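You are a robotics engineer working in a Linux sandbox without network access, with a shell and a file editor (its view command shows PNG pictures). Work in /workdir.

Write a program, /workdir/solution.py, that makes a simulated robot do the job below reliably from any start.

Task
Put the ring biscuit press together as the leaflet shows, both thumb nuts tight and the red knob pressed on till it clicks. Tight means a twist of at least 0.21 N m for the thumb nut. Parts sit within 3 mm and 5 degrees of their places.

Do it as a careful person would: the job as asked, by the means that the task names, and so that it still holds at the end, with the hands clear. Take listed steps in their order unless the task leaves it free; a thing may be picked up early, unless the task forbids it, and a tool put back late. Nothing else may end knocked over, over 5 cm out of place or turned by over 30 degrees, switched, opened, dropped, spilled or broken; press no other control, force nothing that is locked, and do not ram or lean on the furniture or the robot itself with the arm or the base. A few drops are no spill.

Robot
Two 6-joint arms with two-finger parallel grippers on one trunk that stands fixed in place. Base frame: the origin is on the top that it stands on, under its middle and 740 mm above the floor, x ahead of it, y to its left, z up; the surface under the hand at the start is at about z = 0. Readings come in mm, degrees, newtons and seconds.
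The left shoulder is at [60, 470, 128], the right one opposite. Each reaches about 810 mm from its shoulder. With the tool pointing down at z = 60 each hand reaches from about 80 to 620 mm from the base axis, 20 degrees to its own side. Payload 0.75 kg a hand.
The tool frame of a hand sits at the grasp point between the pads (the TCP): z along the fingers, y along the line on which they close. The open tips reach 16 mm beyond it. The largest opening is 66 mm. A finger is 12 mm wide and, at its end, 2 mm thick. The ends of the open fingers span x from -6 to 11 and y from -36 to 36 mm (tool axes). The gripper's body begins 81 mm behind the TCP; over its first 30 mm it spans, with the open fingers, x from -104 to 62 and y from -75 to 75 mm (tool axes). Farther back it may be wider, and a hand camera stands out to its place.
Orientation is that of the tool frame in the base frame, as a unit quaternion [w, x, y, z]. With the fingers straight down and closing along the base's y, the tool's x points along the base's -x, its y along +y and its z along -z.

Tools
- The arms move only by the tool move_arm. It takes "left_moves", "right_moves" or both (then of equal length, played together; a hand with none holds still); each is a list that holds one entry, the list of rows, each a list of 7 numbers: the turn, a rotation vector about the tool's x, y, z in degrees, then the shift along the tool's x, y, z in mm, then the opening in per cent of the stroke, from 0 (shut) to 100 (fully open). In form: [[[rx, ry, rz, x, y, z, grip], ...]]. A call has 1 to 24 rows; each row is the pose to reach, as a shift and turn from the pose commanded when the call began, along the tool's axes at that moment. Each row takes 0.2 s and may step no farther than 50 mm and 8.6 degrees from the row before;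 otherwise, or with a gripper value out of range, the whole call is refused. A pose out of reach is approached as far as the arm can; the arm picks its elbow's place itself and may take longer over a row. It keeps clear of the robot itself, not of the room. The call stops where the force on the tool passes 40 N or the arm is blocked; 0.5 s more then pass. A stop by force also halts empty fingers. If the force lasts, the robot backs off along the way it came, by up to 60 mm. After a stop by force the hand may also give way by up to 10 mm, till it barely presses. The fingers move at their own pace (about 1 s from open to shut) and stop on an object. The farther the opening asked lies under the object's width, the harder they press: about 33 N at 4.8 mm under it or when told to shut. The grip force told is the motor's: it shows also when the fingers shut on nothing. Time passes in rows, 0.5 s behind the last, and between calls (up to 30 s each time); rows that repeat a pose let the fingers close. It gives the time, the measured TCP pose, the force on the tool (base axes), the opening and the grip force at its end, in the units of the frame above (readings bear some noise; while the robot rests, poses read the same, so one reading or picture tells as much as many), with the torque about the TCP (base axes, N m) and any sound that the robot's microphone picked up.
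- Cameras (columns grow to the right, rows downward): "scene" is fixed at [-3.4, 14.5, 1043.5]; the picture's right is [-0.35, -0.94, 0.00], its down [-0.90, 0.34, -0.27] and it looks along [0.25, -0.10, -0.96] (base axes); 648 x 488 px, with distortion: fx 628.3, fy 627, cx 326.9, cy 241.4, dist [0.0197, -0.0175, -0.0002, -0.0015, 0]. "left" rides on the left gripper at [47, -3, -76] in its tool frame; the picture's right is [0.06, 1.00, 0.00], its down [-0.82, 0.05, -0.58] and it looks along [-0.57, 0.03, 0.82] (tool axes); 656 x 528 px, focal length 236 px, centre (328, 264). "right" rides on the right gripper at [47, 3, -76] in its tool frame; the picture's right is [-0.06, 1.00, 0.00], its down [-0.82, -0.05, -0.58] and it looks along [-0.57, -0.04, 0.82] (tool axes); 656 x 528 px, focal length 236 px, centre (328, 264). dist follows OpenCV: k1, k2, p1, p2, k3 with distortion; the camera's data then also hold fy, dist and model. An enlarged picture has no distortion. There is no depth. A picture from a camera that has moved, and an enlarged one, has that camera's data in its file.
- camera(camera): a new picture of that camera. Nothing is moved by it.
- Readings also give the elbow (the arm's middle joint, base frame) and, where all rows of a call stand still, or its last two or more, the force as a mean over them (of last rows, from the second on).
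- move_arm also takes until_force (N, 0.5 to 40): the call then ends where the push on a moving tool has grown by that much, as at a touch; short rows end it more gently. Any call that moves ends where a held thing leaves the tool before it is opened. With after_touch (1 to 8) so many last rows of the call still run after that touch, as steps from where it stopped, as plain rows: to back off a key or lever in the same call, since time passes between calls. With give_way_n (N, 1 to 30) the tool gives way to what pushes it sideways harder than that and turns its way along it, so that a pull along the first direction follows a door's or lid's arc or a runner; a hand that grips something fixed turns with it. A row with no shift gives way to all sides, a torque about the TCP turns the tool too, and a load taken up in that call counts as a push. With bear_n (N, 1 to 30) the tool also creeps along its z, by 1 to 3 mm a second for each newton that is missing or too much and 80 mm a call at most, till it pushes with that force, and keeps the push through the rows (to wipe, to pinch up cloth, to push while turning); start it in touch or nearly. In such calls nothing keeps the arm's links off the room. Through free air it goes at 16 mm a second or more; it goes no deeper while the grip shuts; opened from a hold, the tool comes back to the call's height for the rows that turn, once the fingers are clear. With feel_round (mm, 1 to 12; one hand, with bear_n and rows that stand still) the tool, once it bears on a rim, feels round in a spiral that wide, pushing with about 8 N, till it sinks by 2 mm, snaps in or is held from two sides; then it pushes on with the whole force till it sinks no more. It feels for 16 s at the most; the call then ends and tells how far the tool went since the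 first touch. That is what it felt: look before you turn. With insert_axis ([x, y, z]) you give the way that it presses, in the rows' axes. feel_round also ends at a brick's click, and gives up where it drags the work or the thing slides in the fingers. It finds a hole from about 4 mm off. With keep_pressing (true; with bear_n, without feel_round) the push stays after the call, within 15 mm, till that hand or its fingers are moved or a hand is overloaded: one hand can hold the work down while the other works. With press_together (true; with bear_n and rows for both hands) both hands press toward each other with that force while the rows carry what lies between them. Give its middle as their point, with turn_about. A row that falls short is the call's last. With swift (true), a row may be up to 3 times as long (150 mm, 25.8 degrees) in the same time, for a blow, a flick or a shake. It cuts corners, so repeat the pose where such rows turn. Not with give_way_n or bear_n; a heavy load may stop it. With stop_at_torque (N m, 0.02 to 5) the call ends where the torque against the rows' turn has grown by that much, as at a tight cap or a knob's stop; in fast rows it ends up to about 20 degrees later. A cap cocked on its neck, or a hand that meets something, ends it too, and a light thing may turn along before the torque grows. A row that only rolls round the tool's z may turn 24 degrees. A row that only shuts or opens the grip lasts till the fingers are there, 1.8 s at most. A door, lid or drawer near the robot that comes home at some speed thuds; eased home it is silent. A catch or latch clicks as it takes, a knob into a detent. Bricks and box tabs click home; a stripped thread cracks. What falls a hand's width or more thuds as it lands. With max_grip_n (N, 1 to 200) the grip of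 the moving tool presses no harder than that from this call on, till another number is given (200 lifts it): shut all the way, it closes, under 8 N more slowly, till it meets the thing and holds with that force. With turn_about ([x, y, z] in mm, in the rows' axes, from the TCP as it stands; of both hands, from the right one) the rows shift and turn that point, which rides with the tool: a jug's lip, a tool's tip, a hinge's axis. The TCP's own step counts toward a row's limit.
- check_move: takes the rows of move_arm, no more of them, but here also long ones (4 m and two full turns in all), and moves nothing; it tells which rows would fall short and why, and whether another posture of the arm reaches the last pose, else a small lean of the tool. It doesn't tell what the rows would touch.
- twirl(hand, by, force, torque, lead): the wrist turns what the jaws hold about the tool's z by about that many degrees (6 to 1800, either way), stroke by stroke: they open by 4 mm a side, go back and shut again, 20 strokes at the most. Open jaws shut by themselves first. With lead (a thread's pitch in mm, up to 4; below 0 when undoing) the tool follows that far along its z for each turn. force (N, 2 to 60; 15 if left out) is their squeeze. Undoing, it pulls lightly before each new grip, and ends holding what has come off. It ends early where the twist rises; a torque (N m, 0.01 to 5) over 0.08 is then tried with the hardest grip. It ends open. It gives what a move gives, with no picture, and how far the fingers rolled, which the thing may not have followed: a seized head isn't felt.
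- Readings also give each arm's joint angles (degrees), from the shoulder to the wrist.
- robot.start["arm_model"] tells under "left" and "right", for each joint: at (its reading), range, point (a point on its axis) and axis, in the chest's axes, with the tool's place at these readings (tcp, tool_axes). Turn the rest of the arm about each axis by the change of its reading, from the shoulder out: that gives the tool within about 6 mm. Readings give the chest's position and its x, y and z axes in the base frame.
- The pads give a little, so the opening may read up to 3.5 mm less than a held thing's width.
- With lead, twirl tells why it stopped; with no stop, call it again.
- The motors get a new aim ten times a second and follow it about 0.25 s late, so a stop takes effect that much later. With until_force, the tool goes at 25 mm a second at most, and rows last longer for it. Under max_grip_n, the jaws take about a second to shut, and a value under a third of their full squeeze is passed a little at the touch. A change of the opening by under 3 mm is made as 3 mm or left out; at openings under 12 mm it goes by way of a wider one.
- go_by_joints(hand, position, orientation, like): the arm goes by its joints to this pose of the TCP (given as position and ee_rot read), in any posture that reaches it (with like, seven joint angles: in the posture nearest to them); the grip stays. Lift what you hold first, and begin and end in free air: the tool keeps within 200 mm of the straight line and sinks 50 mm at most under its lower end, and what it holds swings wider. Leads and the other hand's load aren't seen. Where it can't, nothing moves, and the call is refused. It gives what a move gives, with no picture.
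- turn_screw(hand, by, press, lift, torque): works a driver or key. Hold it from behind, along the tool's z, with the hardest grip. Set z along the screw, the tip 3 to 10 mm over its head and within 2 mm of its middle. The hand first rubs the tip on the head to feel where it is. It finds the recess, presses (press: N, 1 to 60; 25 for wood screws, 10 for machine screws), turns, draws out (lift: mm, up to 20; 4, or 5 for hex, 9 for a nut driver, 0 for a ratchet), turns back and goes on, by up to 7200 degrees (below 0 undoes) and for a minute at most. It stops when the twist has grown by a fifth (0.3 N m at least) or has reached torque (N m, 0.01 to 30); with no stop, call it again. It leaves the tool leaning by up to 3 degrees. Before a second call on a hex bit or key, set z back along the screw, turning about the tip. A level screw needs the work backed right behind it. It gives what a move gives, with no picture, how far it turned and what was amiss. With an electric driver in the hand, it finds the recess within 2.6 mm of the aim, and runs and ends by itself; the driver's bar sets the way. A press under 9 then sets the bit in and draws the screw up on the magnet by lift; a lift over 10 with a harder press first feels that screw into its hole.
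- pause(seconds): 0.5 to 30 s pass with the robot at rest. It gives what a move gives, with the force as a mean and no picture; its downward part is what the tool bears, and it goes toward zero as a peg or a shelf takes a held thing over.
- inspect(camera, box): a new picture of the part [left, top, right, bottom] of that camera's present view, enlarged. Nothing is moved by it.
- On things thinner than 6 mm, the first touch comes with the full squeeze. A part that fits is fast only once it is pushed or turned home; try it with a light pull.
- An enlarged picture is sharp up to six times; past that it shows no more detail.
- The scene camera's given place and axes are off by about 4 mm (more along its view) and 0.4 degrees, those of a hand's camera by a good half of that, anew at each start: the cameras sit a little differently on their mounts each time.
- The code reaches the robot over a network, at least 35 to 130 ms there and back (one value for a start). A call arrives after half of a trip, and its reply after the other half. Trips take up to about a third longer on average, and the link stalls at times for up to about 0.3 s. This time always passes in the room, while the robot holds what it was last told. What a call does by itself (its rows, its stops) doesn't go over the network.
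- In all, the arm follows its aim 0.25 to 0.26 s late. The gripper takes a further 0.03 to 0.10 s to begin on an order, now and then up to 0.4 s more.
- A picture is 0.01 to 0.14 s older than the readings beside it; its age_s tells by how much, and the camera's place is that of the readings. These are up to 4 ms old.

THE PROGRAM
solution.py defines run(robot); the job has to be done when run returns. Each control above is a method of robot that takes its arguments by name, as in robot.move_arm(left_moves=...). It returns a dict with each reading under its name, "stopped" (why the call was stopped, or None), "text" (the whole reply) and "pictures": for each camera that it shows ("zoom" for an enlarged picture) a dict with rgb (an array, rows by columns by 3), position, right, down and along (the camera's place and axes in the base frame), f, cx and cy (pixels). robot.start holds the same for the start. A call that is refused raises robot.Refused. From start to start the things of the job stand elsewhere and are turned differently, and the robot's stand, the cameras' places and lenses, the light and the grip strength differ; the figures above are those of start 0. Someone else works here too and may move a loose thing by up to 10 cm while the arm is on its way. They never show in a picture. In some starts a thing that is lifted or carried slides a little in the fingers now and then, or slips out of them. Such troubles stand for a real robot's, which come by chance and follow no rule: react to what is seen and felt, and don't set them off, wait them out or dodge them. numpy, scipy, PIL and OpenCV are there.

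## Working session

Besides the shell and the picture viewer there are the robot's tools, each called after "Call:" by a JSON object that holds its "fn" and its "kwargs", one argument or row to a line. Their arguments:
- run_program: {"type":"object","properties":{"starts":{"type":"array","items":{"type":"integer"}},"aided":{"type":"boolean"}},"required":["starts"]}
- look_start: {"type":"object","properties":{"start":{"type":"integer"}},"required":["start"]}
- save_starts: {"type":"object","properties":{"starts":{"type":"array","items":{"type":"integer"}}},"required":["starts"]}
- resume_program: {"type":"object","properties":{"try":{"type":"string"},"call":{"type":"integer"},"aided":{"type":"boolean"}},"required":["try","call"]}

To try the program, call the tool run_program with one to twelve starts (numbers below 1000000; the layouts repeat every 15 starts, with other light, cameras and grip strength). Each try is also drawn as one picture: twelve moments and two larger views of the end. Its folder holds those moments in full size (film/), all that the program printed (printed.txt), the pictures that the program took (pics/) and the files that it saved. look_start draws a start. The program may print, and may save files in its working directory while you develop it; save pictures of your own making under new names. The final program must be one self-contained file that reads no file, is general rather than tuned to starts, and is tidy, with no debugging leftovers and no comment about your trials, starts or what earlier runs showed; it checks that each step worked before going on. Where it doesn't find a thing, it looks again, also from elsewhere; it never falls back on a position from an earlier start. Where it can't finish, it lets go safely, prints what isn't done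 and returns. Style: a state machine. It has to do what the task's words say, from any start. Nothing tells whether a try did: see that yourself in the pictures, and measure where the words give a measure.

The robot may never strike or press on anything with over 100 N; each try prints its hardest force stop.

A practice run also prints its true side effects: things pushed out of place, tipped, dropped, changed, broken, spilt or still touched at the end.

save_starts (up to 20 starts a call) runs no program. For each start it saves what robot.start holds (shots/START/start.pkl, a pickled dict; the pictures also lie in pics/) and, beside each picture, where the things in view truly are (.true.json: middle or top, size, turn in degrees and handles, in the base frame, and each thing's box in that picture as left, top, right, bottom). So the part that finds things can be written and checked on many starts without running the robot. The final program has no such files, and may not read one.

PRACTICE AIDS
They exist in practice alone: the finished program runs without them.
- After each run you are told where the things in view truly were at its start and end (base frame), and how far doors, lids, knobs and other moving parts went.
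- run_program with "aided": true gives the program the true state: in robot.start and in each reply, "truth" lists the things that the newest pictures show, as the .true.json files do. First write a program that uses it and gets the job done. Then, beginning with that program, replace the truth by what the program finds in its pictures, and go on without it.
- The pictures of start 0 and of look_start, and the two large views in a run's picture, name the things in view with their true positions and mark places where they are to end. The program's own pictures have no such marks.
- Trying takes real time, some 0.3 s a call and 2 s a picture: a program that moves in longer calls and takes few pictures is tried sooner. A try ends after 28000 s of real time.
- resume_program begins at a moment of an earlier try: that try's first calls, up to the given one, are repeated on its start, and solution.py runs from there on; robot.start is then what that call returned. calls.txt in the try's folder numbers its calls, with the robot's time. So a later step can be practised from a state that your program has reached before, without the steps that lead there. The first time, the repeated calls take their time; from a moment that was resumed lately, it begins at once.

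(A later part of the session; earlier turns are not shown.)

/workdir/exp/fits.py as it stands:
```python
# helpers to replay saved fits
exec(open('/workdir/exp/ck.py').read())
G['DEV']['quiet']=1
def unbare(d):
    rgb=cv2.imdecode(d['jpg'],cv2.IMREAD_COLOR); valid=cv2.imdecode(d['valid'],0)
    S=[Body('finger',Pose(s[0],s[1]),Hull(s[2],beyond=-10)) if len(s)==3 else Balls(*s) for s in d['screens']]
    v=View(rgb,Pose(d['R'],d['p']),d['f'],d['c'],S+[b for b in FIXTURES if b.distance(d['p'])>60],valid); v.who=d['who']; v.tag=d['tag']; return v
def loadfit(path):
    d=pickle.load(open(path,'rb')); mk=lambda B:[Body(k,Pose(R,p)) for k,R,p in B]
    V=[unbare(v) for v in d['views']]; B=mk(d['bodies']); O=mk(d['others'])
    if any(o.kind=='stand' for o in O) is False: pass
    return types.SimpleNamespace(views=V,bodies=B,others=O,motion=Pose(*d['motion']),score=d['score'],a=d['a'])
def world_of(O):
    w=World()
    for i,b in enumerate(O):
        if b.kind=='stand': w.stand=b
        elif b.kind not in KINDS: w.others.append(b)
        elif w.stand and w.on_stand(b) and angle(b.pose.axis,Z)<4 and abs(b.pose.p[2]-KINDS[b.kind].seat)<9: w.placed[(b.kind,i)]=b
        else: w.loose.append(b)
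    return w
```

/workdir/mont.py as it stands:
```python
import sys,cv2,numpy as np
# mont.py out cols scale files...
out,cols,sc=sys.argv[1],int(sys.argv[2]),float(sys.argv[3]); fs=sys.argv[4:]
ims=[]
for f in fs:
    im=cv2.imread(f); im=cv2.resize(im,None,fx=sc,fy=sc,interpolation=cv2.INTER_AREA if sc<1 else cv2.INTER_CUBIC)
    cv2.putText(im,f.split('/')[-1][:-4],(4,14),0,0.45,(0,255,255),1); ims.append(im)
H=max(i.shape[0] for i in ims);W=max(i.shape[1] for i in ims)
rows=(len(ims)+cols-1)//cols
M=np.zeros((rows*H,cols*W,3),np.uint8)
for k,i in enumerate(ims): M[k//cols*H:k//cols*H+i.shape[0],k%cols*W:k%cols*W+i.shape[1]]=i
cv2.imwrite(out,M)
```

```bash
cd /workdir && for s in 109 114; do grep -B3 -A9 -m1 "inspect_part_dish" runs/033_start$s/log.txt | cut -c1-200; echo; done; grep -B2 -A8 "f081_inspect_part_nut" runs/033_start102/log.txt | cut -c1-200; echo; grep -B2 -A8 "f094_inspect_part_nut" runs/033_start129/log.txt | cut -c1-200; echo; grep -B2 -A8 "f042_inspect_part_plunger" runs/033_start106/log.txt | cut -c1-200; python mont.py m.png 3 1 runs/033_start109/f005_inspect_part_dish.jpg runs/033_start114/f005_inspect_part_dish.jpg runs/033_start106/f042_inspect_part_plunger.jpg runs/033_start109/f038_inspect_part_barrel.jpg runs/033_start109/f039_inspect_part_barrel.jpg runs/033_start108/f012_inspect_part_yoke.jpg
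```

```text
[18 13s 596] STATE reach ('dish', 0)
[20 52s 625]    move r 31 to [ 163.04 -201.11   55.38] err [ 0.5  -0.87 -2.69] [-0.86 -0.92  0.31] F [0.1 1.7 1.1] w 65.9
[20 52s 625] STATE inspect_part ('dish', 0)
[22 52s 629]   fit f005_inspect_part_dish ['right'] score 0.35 n 432 shift [ 20.43 -19.52   3.97] turn [ 0.27  1.05 -0.01] sd [2.42 0.99 0.55 0.24 0.25 5.  ]
[22 52s 629]   weigh dish [ 220. -238.   21.] tilt 1 q 0.29 g 0.1
[22 52s 631]   find dish dish [ 240. -246.   17.] tilt 1 q 0.65 g 2.3 right
[23 52s 634]   fit f006_inspect_part_dish ['right'] score 0.76 n 453 shift [ 3.58 -1.25 -1.33] turn [ 0.59 -0.68  0.02] sd [0.22 0.12 0.05 0.12 0.11 5.  ]
[23 52s 635]   weigh dish [ 243. -247.   16.] tilt 1 q 0.73 g 5.1
[23 52s 635] STATE choose ('dish', 0)
[23 52s 647]   plan dish [ 243. -247.   18.] tilt 1 right seat cost 2.4 pad [ 0.  0. 17.] lean 52 pick q [ 76.  23. 116. -38.  84. 151.] put q [ 85.  31.  99. -62.  64. 121.] at [263.59 -35.31  19.  ]
[23 52s 647] STATE reach ('dish', 0)
[24 61s 653]    move r 8 to [ 219.61 -214.3    55.11] err [0.9  1.03 0.46] [ 0.19 -0.38 -0.21] F [-0.8 -5.1  0.3] w 65.9
[24 61s 653] STATE inspect_part ('dish', 0)

[18 15s 584] STATE reach ('dish', 0)
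[20 55s 618]    move r 31 to [ 252.81 -138.54   55.52] err [-0.47  1.2  -2.3 ] [-0.5  -0.81  0.32] F [0.4 0.7 2.3] w 65.9
[20 55s 618] STATE inspect_part ('dish', 0)
[22 55s 624]   fit f005_inspect_part_dish ['right'] score 0.70 n 529 shift [ 5.46 -4.22  4.33] turn [ 0.07 -0.02  0.  ] sd [0.15 0.12 0.06 0.12 0.09 5.  ]
[22 55s 625]   weigh dish [ 291. -167.   22.] tilt 1 q 0.56 g 3.5
[22 55s 632]   find dish dish [ 300. -176.   19.] tilt 3 q 0.59 g 2.1 right
[23 55s 636]   fit f006_inspect_part_dish ['right'] score 0.63 n 596 shift [-8.78  9.32  2.74] turn [ 0.31  2.06 -0.  ] sd [0.17 0.12 0.06 0.13 0.08 5.  ]
[23 55s 637]   weigh dish [ 291. -167.   22.] tilt 1 q 0.29 g 0.2
[23 55s 637] STATE grasp ('dish', 0)
[24 59s 639]    move r 3 to [ 274.38 -154.7    44.91] err [-3.32 -0.24 -5.24] [-1.18 -0.07  0.58] F [ 0.6  6.4 -2.3] w 65.9
[25 60s 640]    move r 3 to [ 288.57 -165.17   31.75] err [ 0.38 -0.8   0.42] [ 0.15 -0.08 -0.2 ] F [ 0.3  5.  -2.7] w 65.9
[26 61s 641]    move r 1 to [ 290.5  -166.59   29.96] err [ 0.21 -0.09 -0.1 ] [0.34 0.17 0.12] F [-0.5  2.3  0.8] w 65.9
[27 62s 643] STATE lift ('dish', 0)

[361 649s 1753]   weigh nut [378. 176.  14.] tilt 49 q 0.58 g 2.6
[361 649s 1754]   find nut nut [379. 177.  16.] tilt 123 q 0.49 g 0.9 left
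[362 649s 1757]   fit f081_inspect_part_nut ['left'] score 0.29 n 390 shift [-0.33 -0.24 -0.03] turn [2.36 2.47 2.97] sd [0.16 0.05 0.5  4.07 0.76 2.92]
[362 649s 1757]   weigh nut [378. 176.  16.] tilt 125 q 0.29 g -0.3
[362 649s 1757] STATE grasp ('nut', 1)
[363 653s 1759]    move l 2 to [379.61 176.16  41.8 ] err [-0.3  -0.37  0.57] [-0.05  0.05 -0.21] F [ 0.9 -1.1  2.4] w 43.5
[364 654s 1760]    move l 3 to [380.81 176.37  19.84] err [-0.14 -0.38  0.34] [-0.12  0.11  0.13] F [ 1.2 -1.1  1.5] w 43.5
[365 655s 1761]    move l 1 to [380.97 176.4   16.84] err [ 0.02 -0.31  0.13] [-0.11  0.1   0.26] F [ 1.1 -1.   2.3] w 43.5
[366 656s 1762] STATE lift ('nut', 1)
[367 659s 1765]    move l 7 to [381.36 176.16  67.9 ] err [-0.36  0.4  -3.4 ] [ 0.22  0.45 -0.26] F [ 0.6 -0.3 -4.2] w 26.5
[367 659s 1765] STATE check_hold ('nut', 1)

[492 850s 2258]   weigh nut [479. 219.  14.] tilt 44 q 0.57 g 2.4
[492 850s 2259]   find nut nut [482. 220.  10.] tilt 4 q 0.37 g 0.5 left
[493 850s 2262]   fit f094_inspect_part_nut ['left'] score 0.32 n 219 shift [ 0.66  0.32 -0.25] turn [ 1.13 -3.92 -0.24] sd [0.26 0.1  0.51 1.01 1.34 4.95]
[493 850s 2263]   weigh nut [482. 220.  10.] tilt 8 q 0.28 g -0.0
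[493 850s 2263] STATE grasp ('nut', 1)
[494 853s 2265]    move l 2 to [481.31 219.31  41.55] err [-0.76 -2.23  4.77] [ 0.17 -0.2   0.21] F [-0.2 -0.1  2.2] w 43.5
[495 855s 2267]    move l 3 to [481.81 219.43  19.56] err [-2.32 -2.79  0.74] [-0.22 -0.26 -0.09] F [ 1.  -0.8  2.7] w 43.5
[496 856s 2268]    move l 1 to [481.88 219.44  16.56] err [ 0.17  0.54 -1.98] [ 0.11  0.08 -0.18] F [-5.3  3.5 -0.1] w 43.5
[497 856s 2270] STATE lift ('nut', 1)
[498 859s 2274]    move l 7 to [482.37 219.9   64.56] err [-0.65  0.35 -3.39] [ 0.12  0.17 -0.29] F [-0.8 -0.2 -3.8] w 26.7
[498 859s 2274] STATE check_hold ('nut', 1)

[163 299s 1081]    move r 16 to [ 422.57 -185.97  108.59] err [0.04 0.42 2.16] [0.46 0.21 0.19] F [-4.9 -4.8 -2.1] w 26.2
[163 299s 1081] STATE inspect_part ('plunger', 0)
[165 299s 1084]   fit f042_inspect_part_plunger ['right'] score 0.62 n 260 shift [ 0.25 -0.53 -0.93] turn [-0.26  0.16  0.4 ] sd [0.23 0.09 0.42 4.22 0.6  2.67]
[165 299s 1084]   weigh plunger [ 414. -187.   47.] tilt 58 q 0.56 g 2.0
[165 299s 1087]   find plunger plunger [ 369. -191.   64.] tilt 2 q 0.36 g 0.6 right
[166 299s 1090]   fit f043_inspect_part_plunger ['right'] score 0.42 n 273 shift [ 0.32 -1.15 -0.64] turn [-1.02  0.11  0.03] sd [0.08 0.11 1.68 0.21 0.15 5.  ]
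[166 299s 1090]   weigh plunger [ 369. -192.   64.] tilt 2 q 0.36 g 0.8
[166 299s 1090] STATE grasp ('plunger', 0)
[167 303s 1092]    move r 3 to [ 427.18 -186.02   82.99] err [1.02 0.51 1.51] [ 0.07  0.04 -0.49] F [2.  1.7 2.1] w 26.2
[168 304s 1095]    move r 3 to [ 430.88 -185.9    61.3 ] err [ 0.06 -0.55 -0.36] [ 0.04 -0.3  -0.03] F [1.6 1.2 2.8] w 26.2
[169 305s 1096]    move r 1 to [ 431.39 -185.89   58.34] err [ 0.02  0.07 -0.44] [-0.09  0.03 -0.04] F [-3.  -2.7  0. ] w 26.2
```

View /workdir/m.png

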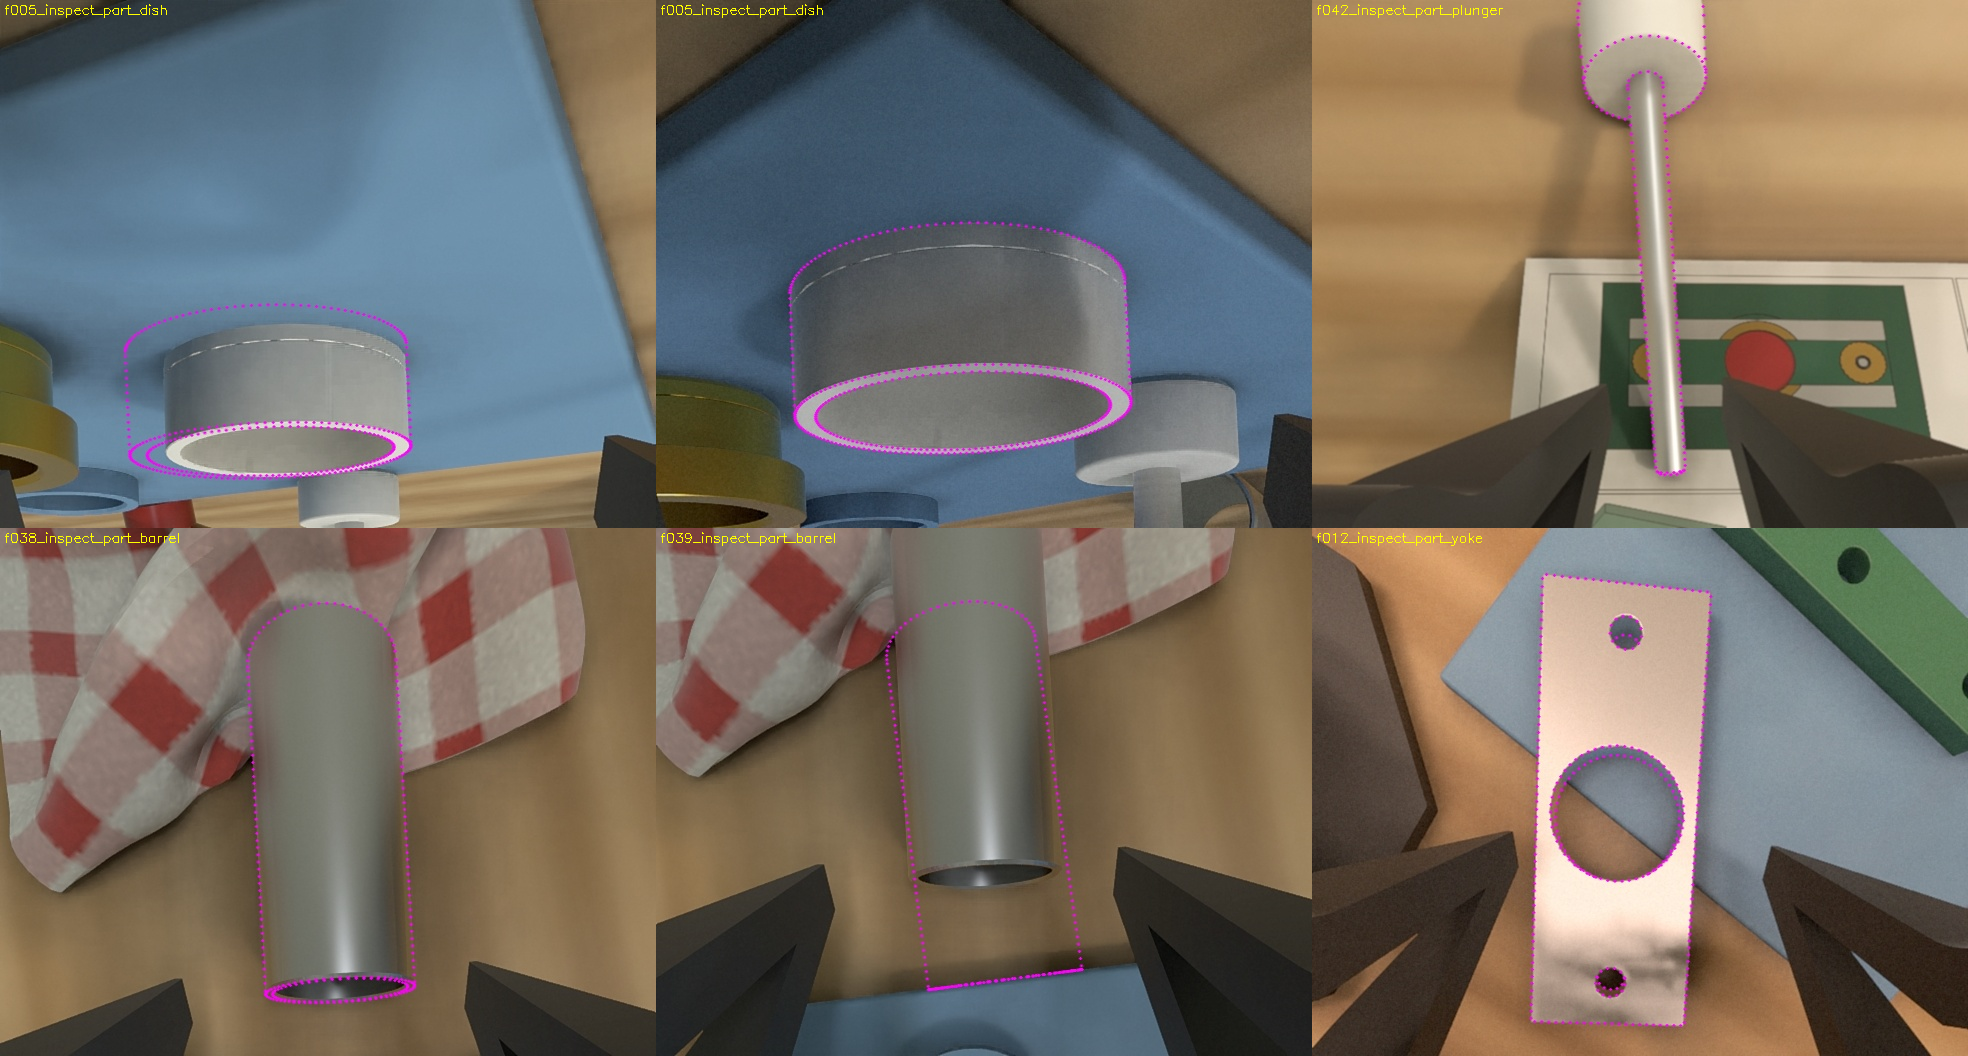

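```bash
cd /workdir && export OMP_NUM_THREADS=1 OPENBLAS_NUM_THREADS=1 && (timeout 560 python exp/t_stock.py 104 107 108 70 109 102 > s1.txt 2>&1 &  timeout 560 python exp/t_stock.py 123 129 103 106 113 55 > s2.txt 2>&1; wait); cat s1.txt s2.txt
```

```text
104 14 81s ['leaflet e7 t0/0'] missing []
107 2 85s ['leaflet e3 t0/0'] missing []
108 3 95s ['leaflet e1 t0/0', 'board e11 t0/0'] missing []
70 10 84s ['leaflet e1 t0/0'] missing []
109 4 80s ['knob e2 t6/19', 'leaflet [538.   1. 132.] tilt 0 ?'] missing []
102 12 61s ['leaflet e1 t0/0'] missing []
123 3 84s ['die e13 t1/0', 'barrel e12 t88/90', 'leaflet e25 t0/0', 'board e11 t0/0', 'board e13 t0/0'] missing []
129 9 85s ['leaflet e1 t0/0'] missing ['barrel']
103 13 95s ['leaflet e9 t0/0'] missing []
106 1 86s ['leaflet [522. -30. 133.] tilt 0 ?'] missing []
113 8 76s ['leaflet e5 t0/0'] missing []
55 10 63s ['die e13 t18/21', 'leaflet e6 t0/0'] missing []
```

```bash
cd /workdir && export OMP_NUM_THREADS=1 OPENBLAS_NUM_THREADS=1 && (timeout 570 python exp/mock.py 2 3 10 > s1.txt 2>&1 &  timeout 570 python exp/mock.py 4 5 14 > s2.txt 2>&1; wait); grep -E "knob|nut|done|Not|press|Trouble|TROUBLE" s1.txt s2.txt | cut -c1-190 | head -70
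```

```text
s1.txt:FileNotFoundError: [Errno 2] No such file or directory: 'ck_067_choose.pkl'
s2.txt:A nut is tight: the twist was read as 0.30 N m.
s2.txt:A nut is tight: the twist was read as 0.30 N m.
s2.txt:The press is put together.
s2.txt:start 4 sim 593 pics 105 calls 376 cpu 48 done 12
s2.txt:A nut is tight: the twist was read as 0.30 N m.
s2.txt:A nut is tight: the twist was read as 0.30 N m.
s2.txt:The press is put together.
s2.txt:start 5 sim 608 pics 108 calls 397 cpu 38 done 12
s2.txt:A nut is tight: the twist was read as 0.30 N m.
s2.txt:A nut is tight: the twist was read as 0.30 N m.
s2.txt:The press is put together.
s2.txt:start 14 sim 606 pics 108 calls 384 cpu 37 done 12
```

```bash
cd /workdir && export OMP_NUM_THREADS=1 OPENBLAS_NUM_THREADS=1 && grep -n "MOCKD\|MOCKS" exp/mock.py; (MOCKD=a timeout 570 python exp/mock.py 2 3 10 8 11 > s1.txt 2>&1 &  MOCKD=b timeout 570 python exp/mock.py 9 12 0 1 13 > s2.txt 2>&1; wait); grep -v -E "A nut|put together" s1.txt s2.txt | cut -c1-190 | head -70
```

```text
3:D='/tmp/mock%s'%os.environ.get('MOCKD','')
7:SRC=os.environ.get('MOCKS','/workdir/solution.py'); exec(compile(open(SRC).read(),SRC,'exec'),G)
s1.txt:start 2 sim 634 pics 107 calls 406 cpu 46 done 12
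s1.txt:start 3 sim 604 pics 105 calls 392 cpu 36 done 12
s1.txt:start 10 sim 646 pics 109 calls 414 cpu 71 done 12
s1.txt:start 8 sim 625 pics 108 calls 404 cpu 35 done 12
s1.txt:start 11 sim 574 pics 108 calls 376 cpu 39 done 12
s2.txt:start 9 sim 619 pics 105 calls 406 cpu 37 done 12
s2.txt:start 12 sim 584 pics 108 calls 378 cpu 38 done 12
s2.txt:start 0 sim 657 pics 112 calls 434 cpu 40 done 12
s2.txt:start 1 sim 653 pics 208 calls 497 cpu 46 done 12
s2.txt:start 13 sim 590 pics 105 calls 391 cpu 36 done 12
```

```bash
cd /workdir && cat exp/t_dropped.py; cat exp/drop.py; cat src/g_arm.py src/i_rig.py
```

```text
# share of places round the half-built press where a dropped part cannot be gripped at all
exec(open('/workdir/exp/ck.py').read())
j=Loader(open('/tmp/nut1000.pkl','rb')).load(); arms=j.rig.arms
def world_at(step,n):
    w=World(); B=[Body(k,Pose(R,p)) for k,R,p in pickle.load(open(f'/workdir/worlds/{n}.pkl','rb'))]
    w.stand=[b for b in B if b.kind=='stand'][0]; w.others=[b for b in B if b.kind in('board','leaflet')]
    for s in LEAFLET_ORDER[:LEAFLET_ORDER.index(step)]: w.placed[s]=Body(s[0],seat_goal(w,s).poses[0])
    return w
def any_pick(w,part):
    kind,poses=KINDS[part.kind],spun(part); bare,palm,fingers=part.at(Pose()),palm_balls(kind.width),finger_balls(kind.width+3); P=[]
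    for hold,lean,cost in holds_of(part.kind):
        if np.min(bare.distance(hold(palm[:,:3]))-palm[:,3])<5 or np.min(bare.distance(hold(fingers[:,:3]))-fingers[:,3])<0: continue
        p=poses@hold; p=p[p.axis[:,2]<-0.2]
        if len(p): P.append(p)
    P=Pose.join(P); fb=finger_balls(gape(part.kind,16))[:8*4]
    P=P[((w.distances(P(fb[:,:3]),[part])-fb[:,3]).min(1)>0.3)]
    for arm in arms if len(P) else ():
        Q=P[np.isfinite(posture_cost(arm,P))]
        if not len(Q): continue
        s=w.slack(arm,Q,gape(part.kind,16),[part])
        for i in np.argsort(-s)[:25]:
            if s[i]>0.3 and np.isfinite(pick_crowding(w,arm,part,Q[i])): return True
    return False
def sample(step,tilt,r):
    k=step[0]
    while True:
        w=world_at(step,r.integers(15)); b=Body(k,Pose()); R=about(Z,r.uniform(0,360))@about(Y,tilt)
        p=w.stand.pose.p+level(r.uniform(0,360))*r.uniform(40,170)
        P,odds=sketch_of(k).rested(Pose.join([Pose(R,p-R@b.centre*(1,1,0))]),w); b.pose=P[0]
        if odds[0]>0.85 and all(o.distance(filling(b)[:,:3]).min()>filling(b)[:,3].min()-0.5 and o.distance(b.pose(sketch_of(k).rims)).min()>-0.6 for o in w.bodies): w.loose=[b]; return w,b
if __name__=='__main__':
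  r=np.random.default_rng(0)
  for step,tilts in((('cup',0),(0,72,180)),(('die',0),(0,61)),(('barrel',0),(90,)),(('plunger',0),(96,)),(('sleeve',1),(90,)),(('bridge',0),(0,)),(('nut',1),(0,90,180,25)),(('knob',0),(0,98,175))):
    for tilt in tilts:
        bad=[]; N=16
        for i in range(N):
            w,b=sample(step,tilt,r)
            if not any_pick(w,b): bad.append(tuple(np.abs(w.stand.pose.local(b.middle)).astype(int).tolist()))
        print(step[0],tilt,len(bad),'of',N,bad,flush=True)
_drive = Arm.drive
RNG = np.random.default_rng(int(time.time() * 1e6) % 2 ** 31 + os.getpid())
ODDS = dict(dish=.3, yoke=.2, cup=.3, die=.3, barrel=.2, plunger=.2, sleeve=.2, bridge=.4, nut=.7, knob=.7)
TO_DROP = {k for k, p in ODDS.items() if RNG.random() < p}
def drive(self, path):
    if self.held and DEV['state'] == 'carry' and self.held.kind in TO_DROP:
        TO_DROP.remove(self.held.kind)
        self.travel(path[:max(int(len(path) * RNG.uniform(0.05, 0.8)), 2)])
        log('INJECTED DROP', describe(self.load))
        self.grip(min(self.width + 8, OPEN)); self.grip(0)
        raise Trouble('let go on purpose')
    return _drive(self, path)
Arm.drive = drive
# ---------------------------------------------------------------- driving an arm

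class Trouble(Exception):
    """A step did not go as planned."""


def quaternion_matrix(q):
    return Rotation.from_quat([q[1], q[2], q[3], q[0]]).as_matrix()


def camera_pose(picture):
    u, _, v = np.linalg.svd(np.array([picture['right'], picture['down'], picture['along']]).T)
    return Pose(u @ v, picture['position'])


class Arm:
    """One arm, moved by where the hand truly is. Each joint rests off its command by a sag and, against the way
    that it came, by its friction; both are learnt from the readings and added to the commands."""
    PLAY = np.array([0.12, 0.72, 0.5, 0.15, 0.3, 0.1])

    def __init__(self, rig, side, start):
        self.rig, self.side, self.shoulder = rig, side, SHOULDERS[side]
        self.model = ArmModel(self.shoulder)
        self.note(start)
        self.sent, self.opening, self.held = self.read, OPEN, None
        self.mount = self.told_mount = self.read.inv() @ camera_pose(start['pictures'][side])
        self.pictures = 1
        self.lag = np.stack([np.zeros(6), self.PLAY], 1)
        self.lag_doubt = np.array([np.diag([0.4 ** 2, (0.3 * play) ** 2]) for play in self.PLAY])

    def note(self, reply):
        side, self.reply = self.side, reply
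        self.read = Pose(quaternion_matrix(reply[side + '_ee_rot']), reply[side + '_position'])
        self.q, self.width = joints_for(self.shoulder, self.read), reply[side + '_grip_width']
        self.force, self.torque = np.array(reply[side + '_force']), np.array(reply[side + '_ft_torque'])

    def note_camera(self, camera):
        """The arm creeps at rest, so its newest reading is the place of its camera."""
        self.pictures += 1
        self.told_mount = self.told_mount.toward(self.read.inv() @ camera, 1 / self.pictures)
        self.q = joints_for(self.shoulder, camera @ self.told_mount.inv())

    @property
    def pose(self):
        return self.model.true(self.q)

    @property
    def load(self):
        return self.held.moved(self.pose)

    @property
    def holding(self):
        return self.held is not None and self.spans(self.held.kind)

    def spans(self, kind):
        """Whether the fingers are as far apart as a part is wide."""
        return -4.5 < self.width - KINDS[kind].width < 2.5

    def send(self, commands, opening=None, **options):
        """Play commanded poses; tells why they stopped, if they did."""
        self.opening = self.opening if opening is None else opening
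        before = Pose.join([self.sent, commands])[:-1]
        shifts, turns = before.gap(commands)
        counts = np.maximum(shifts / 49, turns / 8.4) // (3 if options.get('swift') else 1) + 1
        commands = Pose.join([before[i].toward(commands[i], np.arange(1, count + 1) / count)
                              for i, count in enumerate(counts)])
        for first in range(0, len(commands), 24):
            part = commands[first:first + 24]
            steps, grips = self.sent.inv() @ part, np.full(len(part), min(self.opening / OPEN, 1) * 100)
            rows = np.column_stack([rotvec(steps.R), steps.p, grips]).tolist()
            reply = self.rig.call('move_arm', **{self.side + '_moves': [rows]}, **options)
            self.sent = part[-1]
            if reply['stopped']:
                self.sent = self.read
                return reply['stopped']
            if 'out of reach' in reply['text']:
                return self.give_up_aim()
        return None

    def give_up_aim(self):
        """Make the pose that the arm has got to the commanded one."""
        side, reply, self.sent = self.side, self.reply, self.read
        with suppress(Trouble):
            self.rig.call('go_by_joints', hand=side, position=reply[side + '_position'],
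                          orientation=reply[side + '_ee_rot'], like=reply[side + '_joint angles'])
        return 'it fell short of its aim'

    def commands(self, q):
        """The commands that take the joints through the readings q, and the ways that they go at the end."""
        padded = np.vstack([self.q, self.q, q, q[-1]])
        ways = np.clip((padded[3:] - padded[:-3]) / 0.1, -1, 1)
        return chain(self.shoulder, q + self.lag[:, 0] + self.lag[:, 1] * ways)[0], ways[-1]

    def follow(self, rows, free=True, hold=1, opening=None, **options):
        """Go through true poses, one to a row. Only a move in free air teaches the joints' lag."""
        q, before = self.model.joints(rows), self.q
        commands, ways = self.commands(q)
        stopped = self.send(Pose.join([commands] + [commands[-1]] * hold), opening, **options)
        if free and not stopped:
            if norm(self.pose.p - rows.p[-1]) > 30:
                return self.give_up_aim()
            self.learn_lag(ways, norm(self.q - before))
        return stopped

    def learn_lag(self, ways, travel):
        behind = joints_for(self.shoulder, self.sent) - self.q
        self.lag_doubt[:, 0, 0] += 0.1 ** 2 + min(0.01 * travel, 0.3) ** 2
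        for j in np.flatnonzero(np.abs(ways) > 0.9):
            slope = np.array([1, ways[j]])
            gain = self.lag_doubt[j] @ slope / (slope @ self.lag_doubt[j] @ slope + 0.1 ** 2)
            self.lag[j] += gain * np.clip(behind[j] - slope @ self.lag[j], -1, 1)
            self.lag_doubt[j] -= np.outer(gain, slope @ self.lag_doubt[j])

    def travel(self, path, pace=32.0, **options):
        """Follow a finely stepped path at up to pace mm to the row, easing in and out."""
        shifts, turns = path[:-1].gap(path[1:])
        joints = np.abs(np.diff(joints_for(self.shoulder, path), axis=0)).max(1)
        effort = np.cumsum([0, *np.maximum.reduce([shifts / pace, turns / 6, joints / 8])])
        count = int(effort[-1]) + 1
        speeds = np.ones(count) if count < 4 else np.array([0.5, *np.ones(count - 1), 0.6, 0.25])
        places = np.interp(np.cumsum(speeds) / speeds.sum() * effort[-1], effort, np.arange(len(path)))
        rows = [path[i].toward(path[i + 1], place - i) for place in places for i in [min(int(place), len(path) - 2)]]
        return self.follow(Pose.join(rows), **options)

    def drive(self, path):
        """Travel through free air, where nothing is to stop the arm or to leave its hand."""
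        stopped = self.travel(path)
        if stopped or (self.held and not self.holding):
            raise Trouble('the %s arm: %s' % (self.side, stopped or 'what it held is gone'))

    def line(self, pose, pace=12.0, **options):
        return self.travel(straight(self.pose, pose), pace, **options)

    def settle(self, pose, within=1.0, tries=3):
        for _ in range(tries):
            if norm(self.pose(PAD) - pose(PAD)) < within:
                break
            self.line(pose)

    def grip(self, opening, **options):
        """Open or shut the fingers with the joints at ease."""
        return self.send(self.commands(self.q[None])[0], opening, **options)


def straight(start, end):
    shift, turn = start.gap(end)
    return start.toward(end, np.linspace(0, 1, int(max(shift / 8, turn / 2)) + 2))


# ---------------------------------------------------------------- the robot and its cameras

class Balls:
    """Hides what lies behind a set of balls."""

    def __init__(self, centres, radii):
        self.centres, self.radii = centres, radii

    def blocks(self, points, eye):
        rays, offsets = points - eye, self.centres - eye
        along = unit(rays) @ offsets.T
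        aside = np.sum(offsets ** 2, 1) - along ** 2
        return np.any((aside < self.radii ** 2) & (along > 0) & (along < norm(rays)[:, None]), 1)


def plain_view(picture, camera):
    return View(picture['rgb'], camera, picture['f'], (picture['cx'] - 0.5, picture['cy'] - 0.5))


def pieced(tiles):
    """One view from several enlarged parts of a camera's picture."""
    if len(tiles) == 1:
        return tiles[0]
    f, sizes = tiles[0].f, [np.array(tile.valid.shape[::-1]) for tile in tiles]
    centre = np.max([tile.centre * f / tile.f for tile in tiles], 0)
    ends = [(size - tile.centre) * f / tile.f + centre for tile, size in zip(tiles, sizes)]
    size = tuple(np.max(ends, 0).astype(int))
    rgb, valid = np.zeros(size[::-1] + (3,), np.uint8), np.zeros(size[::-1], np.uint8)
    for tile in tiles:
        warp = np.column_stack([np.eye(2) * f / tile.f, centre - tile.centre * f / tile.f])
        cv2.warpAffine(tile.rgb, warp, size, rgb, cv2.INTER_CUBIC, cv2.BORDER_TRANSPARENT)
        cv2.warpAffine(tile.valid, warp, size, valid, cv2.INTER_NEAREST, cv2.BORDER_TRANSPARENT)
    return View(rgb, tiles[0].camera, f, centre, valid=valid)


class Rig:
    """Both arms and the three cameras."""

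    def __init__(self, robot):
        self.robot, self.firsts = robot, robot.start['pictures']
        self.arms = [Arm(self, side, robot.start) for side in SHOULDERS]
        self.scene_camera, self.sounds = camera_pose(self.firsts['scene']), ''
        for arm in self.arms:
            self.find_mount(arm)

    def other(self, arm):
        return self.arms[arm is self.arms[0]]

    def call(self, name, **arguments):
        try:
            reply = getattr(self.robot, name)(**arguments)
        except self.robot.Refused as refusal:
            raise Trouble('%s was refused: %s' % (name, refusal))
        if name != 'inspect':
            self.sounds += str(reply.get('heard') or '')
            for arm in self.arms:
                arm.note(reply)
        return reply

    def find_mount(self, arm):
        """Correct the place of a hand's camera by where it sees the fingers."""
        view = plain_view(self.firsts[arm.side], arm.told_mount)
        fingers = [Body('finger', Pose(), finger(side, arm.width)) for side in (1, -1)]
        fits = [locate([view], fingers, (), within(shift, 0.3), PAD) for shift in (3, 5, 7)]
        fit = max(fits, key=lambda fit: fit.worth)
        if fit.score > 0.4:
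            arm.mount = fit.motion.inv() @ arm.told_mount

    def camera(self, arm):
        return arm.pose @ arm.mount if arm else self.scene_camera

    def screens(self, viewer):
        """The parts of the arms that may hide something from a camera."""
        found = [body for body in FIXTURES if body.distance(self.camera(viewer).p) > 60]
        for arm in self.arms:
            own = arm is viewer
            found += [Body('finger', arm.pose, finger(side, arm.width, 1.0 if own else 2.5)) for side in (1, -1)]
            centres, radii, _ = arm_balls(arm.shoulder, Pose.join([arm.pose]), arm.width)
            first = -12 if own else len(finger_balls(0))
            found.append(Balls(np.vstack([centres[0, first:], arm.shoulder]), np.append(radii[first:] + 8, 95)))
        return found

    def snap(self, arm, points=None, margin=0.0, grain=np.inf):
        """A picture from a hand's camera, or from the scene's for no arm, enlarged so that it just shows points.
        It is pieced together from several if one would have more than grain mm to the pixel."""
        name = arm.side if arm else 'scene'
        whole = plain_view(self.firsts[name], self.camera(arm))
        size = np.array(whole.valid.shape[::-1], float)
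        low, high, share = np.zeros(2), size, 1.0
        if points is not None:
            around = (np.reshape(points, (-1, 1, 3)) + margin * np.vstack([np.eye(3), -np.eye(3)])).reshape(-1, 3)
            pixels = np.clip(whole.project(around), 0, size)
            low, high = pixels.min(0), pixels.max(0)
            share = min(((high - low) / size).max(), grain / whole.scale(around.mean(0)))
        span = size * np.clip(share, 1 / 6, 1)
        counts = np.maximum(np.ceil((high - low) / span - 0.1), 1)
        extent = np.minimum(span * (0.98 * counts + 0.02), size)
        first = np.clip((low + high - extent) / 2, 0, size - extent)
        steps = [np.linspace(*ends) for ends in zip(first, first + extent - span, counts.astype(int))]
        tiles = [self.call('inspect', camera=name, box=[float(x) for x in (u, v, u + span[0], v + span[1])])
                 ['pictures']['zoom'] for u in steps[0] for v in steps[1]]
        if arm:
            arm.note_camera(camera_pose(tiles[0]))
        view = pieced([plain_view(tile, self.camera(arm)) for tile in tiles])
        view.screens = self.screens(arm)
        return view

    def overview(self):
        """The table from the scene's camera."""
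        return self.snap(None, box((20, 620), (-540, 520), (0, 60)), grain=0.75)


def corners(body):
    return body.pose(box(*zip(body.shape.low, body.shape.high)))
```

```bash
cd /workdir && cat src/a_geom.py src/e_kin.py src/f_model.py src/z_run.py
```

```text
"""Put the ring biscuit press together.

Every thing is known by its shape and colour and is found by fitting its edges in the pictures. The stand is the
common reference: each picture of it from a hand tells where that hand truly is. The state machine, Job, is at the end.
Lengths are in mm and angles in degrees.
"""
from collections import Counter
from contextlib import suppress
from functools import cached_property, lru_cache, partial
from itertools import islice, product

import cv2
import numpy as np
from scipy.spatial import ConvexHull
from scipy.spatial.transform import Rotation

X, Y, Z = np.eye(3)
TURNS = np.arange(0, 360, 15.0)
SKEW = np.array([np.cross(np.eye(3), axis).ravel() for axis in (X, Y, Z)])


# ---------------------------------------------------------------- geometry

def unit(v):
    v = np.asarray(v, float)
    return v / np.maximum(norm(v), 1e-12)[..., None]


def norm(v):
    return np.sqrt(np.einsum('...i,...i', v, v))


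def rot(vector):
    """Rotation matrix of a rotation vector in degrees; a stack of vectors gives a stack of matrices."""
    vector = np.radians(np.asarray(vector, float))
    if vector.ndim == 1:
        return cv2.Rodrigues(vector)[0]
    turn = norm(vector)[:, None, None] + 1e-12
    skew = (vector @ SKEW).reshape(-1, 3, 3) / turn
    return np.eye(3) + np.sin(turn) * skew + (1 - np.cos(turn)) * skew @ skew


def about(axis, degrees):
    return rot(np.multiply.outer(degrees, axis))


def rotvec(R):
    return np.degrees(Rotation.from_matrix(R).as_rotvec())


def angle(a, b):
    return np.degrees(np.arccos(np.clip(np.sum(unit(a) * unit(b), -1), -1, 1)))


def swing(a, b):
    """The smallest rotation that takes direction a to direction b."""
    axis = np.cross(unit(a), unit(b))
    if norm(axis) < 1e-9:
        axis = np.cross(a, X if abs(unit(a)[0]) < 0.9 else Y)
    return about(unit(axis), angle(a, b))


def heading(v):
    return np.degrees(np.arctan2(v[..., 1], v[..., 0]))


def level(azimuth):
    turn = np.radians(azimuth)
    return np.stack([np.cos(turn), np.sin(turn), 0 * turn], -1)


def flat(v):
    return v * np.array([1, 1, 0])


def ramp(values, low, high):
    return np.clip((values - low) / (high - low), 0, 1)


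def box(xs, ys, zs):
    return np.array(list(product(xs, ys, zs)), float)


def apply(R, v):
    return (R @ v[..., None])[..., 0]


class Pose:
    """A rigid transform, or a stack of them; p is in mm."""

    def __init__(self, R=np.eye(3), p=(0, 0, 0)):
        self.R, self.p = np.asarray(R, float), np.asarray(p, float)
        if self.R.shape[:-2] != self.p.shape[:-1]:
            count = np.broadcast_shapes(self.R.shape[:-2], self.p.shape[:-1])
            self.R, self.p = np.broadcast_to(self.R, count + (3, 3)), np.broadcast_to(self.p, count + (3,))

    @staticmethod
    def join(poses):
        return Pose(np.concatenate([pose.R.reshape(-1, 3, 3) for pose in poses]),
                    np.concatenate([pose.p.reshape(-1, 3) for pose in poses]))

    def __getitem__(self, index):
        return Pose(self.R[index], self.p[index])

    def __len__(self):
        return len(self.p)

    def __matmul__(self, other):
        return Pose(self.R @ other.R, apply(self.R, other.p) + self.p)

    def __call__(self, points):
        origin = self.p if self.p.ndim == 1 or np.ndim(points) == 1 else self.p[:, None]
        return np.asarray(points, float) @ np.swapaxes(self.R, -1, -2) + origin

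    def local(self, points):
        return (np.asarray(points, float) - self.p) @ self.R

    def inv(self):
        back = np.swapaxes(self.R, -1, -2)
        return Pose(back, -apply(back, self.p))

    def shifted(self, shift):
        return Pose(self.R, self.p + shift)

    def turned(self, R, pivot):
        return Pose(R @ self.R, apply(R, self.p - pivot) + pivot)

    def toward(self, other, share):
        return Pose(about(rotvec(other.R @ self.R.T), share) @ self.R,
                    self.p + np.multiply.outer(share, other.p - self.p))

    def gap(self, other):
        """Distance (mm) and turn (degrees) to another pose."""
        return norm(other.p - self.p), norm(rotvec(other.R @ np.swapaxes(self.R, -1, -2)))

    @property
    def axis(self):
        return self.R[..., 2]


# ---------------------------------------------------------------- the arm's build

SHOULDERS = {'left': np.array([60, 470, 128.0]), 'right': np.array([60, -470, 128.0])}
UPPER_ARM, UPPER_BEND, FOREARM, HAND = 305.85, 11.227, 300.0, 199.7
TOOL_AXES = np.array([[0, 0, 1], [0, 1, 0], [-1, 0, 0.0]])
JOINT_LOW = np.array([-170, -95, 34, -150, 12, -168.0])
JOINT_HIGH = np.array([170, 66, 168, 150, 119, 168.0])
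OPEN = 66.0
PAD, TIP = np.array([3.0, 0, 9.0]), np.array([3.8, 0, 16.5])
FINGER = np.array([(16.5, -1.1, 8.7, 0, 2.4), (-33, -21.1, 18.1, 6.1, 26.4), (-58, -29, 28, 9, 28)])


def tool_rotation(azimuth, tilt):
    """The tool pointing down, leaning by tilt toward an azimuth, with its camera on the near side."""
    return about(Z, azimuth) @ about(Y, 90 - tilt) @ TOOL_AXES


def chain(shoulder, q):
    """Tool pose, and a point on and the direction of each joint's axis."""
    q = np.asarray(q).T
    waist = about(Z, q[0])
    elbow = shoulder + (waist @ about(Y, q[1] + UPPER_BEND))[..., 2] * UPPER_ARM
    fore = waist @ about(Y, q[1] + q[2] - 90)
    wrist = elbow + fore[..., 0] * FOREARM
    rolled = fore @ about(X, q[3])
    R = rolled @ about(Y, q[4]) @ about(X, q[5]) @ TOOL_AXES
    points = np.stack(np.broadcast_arrays(shoulder, shoulder, elbow, wrist, wrist, wrist), -2)
    axes = np.stack([waist[..., 2], waist[..., 1], waist[..., 1], fore[..., 0], rolled[..., 1], R[..., 2]], -2)
    return Pose(R, wrist + R[..., 2] * HAND), points, axes


def joints_for(shoulder, tool):
    """Joint angles (elbow up, wrist bent down) for a tool pose, or as near to it as the arm stretches."""
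    to_wrist = tool.p - tool.axis * HAND - shoulder
    span = np.clip(norm(to_wrist), 10, UPPER_ARM + FOREARM - 2.5)
    rise = 90 - angle(to_wrist, Z)
    at_shoulder, at_wrist = (np.degrees(np.arccos(np.clip((span ** 2 + a ** 2 - b ** 2) / (2 * span * a), -1, 1)))
                             for a, b in ((UPPER_ARM, FOREARM), (FOREARM, UPPER_ARM)))
    waist, lift, dip = heading(to_wrist), 90 - rise - at_shoulder - UPPER_BEND, at_wrist - rise
    M = about(Y, -dip) @ about(Z, -waist) @ tool.R @ TOOL_AXES.T
    hand = np.degrees([np.arctan2(M[..., 1, 0], -M[..., 2, 0]), np.arccos(np.clip(M[..., 0, 0], -1, 1)),
                       np.arctan2(M[..., 0, 1], M[..., 0, 2])])
    return np.stack([waist, lift, dip - lift + 90, *hand], -1)


def finger(side, width, grown=0.0):
    """The hull of a finger in the tool frame; grown, it is the part of the picture that the finger may hide."""
    rows = FINGER if grown else FINGER[:2]
    corners = [(x, side * (width / 2 + y), z + grown) for z, x0, x1, y0, y1 in rows
               for x in (x0 - grown, x1 + grown) for y in (y0 - grown, y1 + grown)]
    if grown:
        corners += [(x, side * (width / 2 + y), -81) for x in (-24, 24) for y in (2, 32)]
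    return Hull(np.array(corners), beyond=-10)


@lru_cache(None)
def finger_balls(width):
    """Balls (x, y, z, radius) that fill the fingers in the tool frame."""
    balls = []
    for z in (15, 11, 6, 0, -8, -18, -30, -44):
        x0, x1, y0, y1 = (np.interp(z, FINGER[::-1, 0], column) for column in FINGER[::-1, 1:].T)
        radius = (y1 - y0) / 2
        balls += [(x, side * (width / 2 + y0 + radius), z, radius) for side in (1, -1)
                  for x in np.linspace(x0 + 0.7 * radius, x1 - 0.7 * radius, 4)]
    return np.array(balls)


@lru_cache(None)
def palm_balls(width):
    """Balls that fill the rest of the hand: finger roots, rail, both cameras and the wrist."""
    balls = [(x, side * (width / 2 + 18), z, 13) for side in (1, -1) for x, z in ((-17, -54), (17, -54), (0, -70))]
    balls += [(x, y, -93, 14) for x in (-10, 10) for y in np.linspace(-65, 65, 9)]
    balls += [(x, y, -102, 5) for x in (-29, 29) for y in np.linspace(-70, 70, 11)]
    balls += [(52, 0, -85, 13), (33, 0, -90, 8), (-30, 0, -97, 9), (-48, 0, -132, 14)]
    balls += [(x, y, z, 15) for x, z in ((-91, -117), (-70, -129)) for y in (-10, 10)]
    balls += [(-8, 0, -125, 30), (0, 0, -160, 38), (0, 0, -200, 45)]
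    return np.array(balls, float)


class ArmModel:
    """Where the hand truly is for a reading. A Kalman filter learns, from pictures of the stand, the joints' offsets
    and sag, the arm's mounting, and a last twist that holds only near the posture where it was seen."""
    SPREAD = np.ravel([(0.4, 0.4, 0.4, 3, 3, 3), (0, 0.5, 0.5, 1, 1, 0), (9, 9, 2, 0.3, 0.3, 0.3),
                       (0.8, 0.8, 0.8, 0.2, 0.2, 0.2)])

    def __init__(self, shoulder):
        self.shoulder, self.seen_at = shoulder, None
        self.state = np.zeros(24)
        self.doubt = np.diag(self.SPREAD ** 2)

    def loads(self, q):
        """Gravity's torque at each joint, in units of its own."""
        tool, points, axes = chain(self.shoulder, q)
        masses = [(1, 0.8, (points[..., 1, :] + points[..., 2, :]) / 2),
                  (2, 0.8, (points[..., 2, :] + points[..., 3, :]) / 2), (5, 1.0, tool.p - 100 * tool.axis)]
        torques = sum(mass * np.sum(axes * np.cross(at[..., None, :] - points, -Z), -1) * (np.arange(6) <= last)
                      for last, mass, at in masses)
        return torques / [1, 800, 400, 100, 100, 100]

    def nearness(self, q):
        return 0.0 * q[..., 0] if self.seen_at is None else np.exp(-(norm(q - self.seen_at) / 50) ** 2)

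    def true(self, q):
        offsets, sag, base, local = self.state.reshape(4, 6)
        tool = chain(self.shoulder, q + offsets + sag * self.loads(q))[0]
        tool = tool.turned(rot(base[3:]), self.shoulder).shifted(base[:3])
        twist = np.multiply.outer(self.nearness(q), local)
        return Pose(rot(twist[..., 3:]) @ tool.R, tool.p + twist[..., :3])

    def joints(self, pose, rounds=3):
        """The readings at which the hand truly is at a pose, or as near to it as the arm stretches."""
        q = joints_for(self.shoulder, pose)
        for _ in range(rounds):
            q = joints_for(self.shoulder, pose @ self.true(q).inv() @ chain(self.shoulder, q)[0])
        return q

    def move_to(self, q):
        keep = np.concatenate([np.ones(18), np.full(6, min(self.nearness(q), 0.95))])
        self.state[18:] *= self.nearness(q)
        self.doubt = self.doubt * np.outer(keep, keep) + np.diag(self.SPREAD ** 2 * (1 - keep ** 2))
        self.seen_at = q

    def slopes(self, q, pivot):
        """How a point that rides with the hand shifts and turns with each of the model's numbers."""
        def turns(axes, origins):
            return np.hstack([np.radians(np.cross(axes, pivot - origins)), axes])

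        tool, points, axes = chain(self.shoulder, q)
        joints, shifts = turns(axes, points), np.eye(3, 6)
        return np.vstack([joints, joints * self.loads(q)[:, None], shifts, turns(np.eye(3), self.shoulder),
                          shifts, turns(np.eye(3), tool.p)]).T

    def expected(self, q, point):
        """The covariance with which a thing at a point may appear shifted and turned from the hand."""
        self.move_to(q)
        slopes = self.slopes(q, point)
        return 2 * slopes @ self.doubt @ slopes.T + within(1.5, 0.4)

    def learn(self, q, fit):
        """Take in the fit of the stand, seen from the hand at the readings q. A fit that is far from what was expected
        means that the stand has been nudged; the arm's mounting then follows it."""
        wanted = fit.motion.inv() @ self.true(q)
        slopes = self.slopes(q, fit.pivot)
        error = change_of(fit.motion.inv(), fit.pivot)
        if error @ np.linalg.solve(slopes @ self.doubt @ slopes.T + fit.doubt, error) > 30:
            self.doubt[12:18, 12:18] += within(norm(error[:3]) * (X + Y + 0.2 * Z) + 3 * abs(error[5]), error[5] * Z)
        gain = self.doubt @ slopes.T @ np.linalg.inv(slopes @ self.doubt @ slopes.T + fit.doubt)
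        before = self.state.copy()
        for _ in range(3):
            error = change_of(wanted @ self.true(q).inv(), fit.pivot)
            self.state = before + gain @ (error + slopes @ (self.state - before))
        self.doubt = self.doubt - gain @ slopes @ self.doubt


def run(robot):
    Job(robot).run()
```

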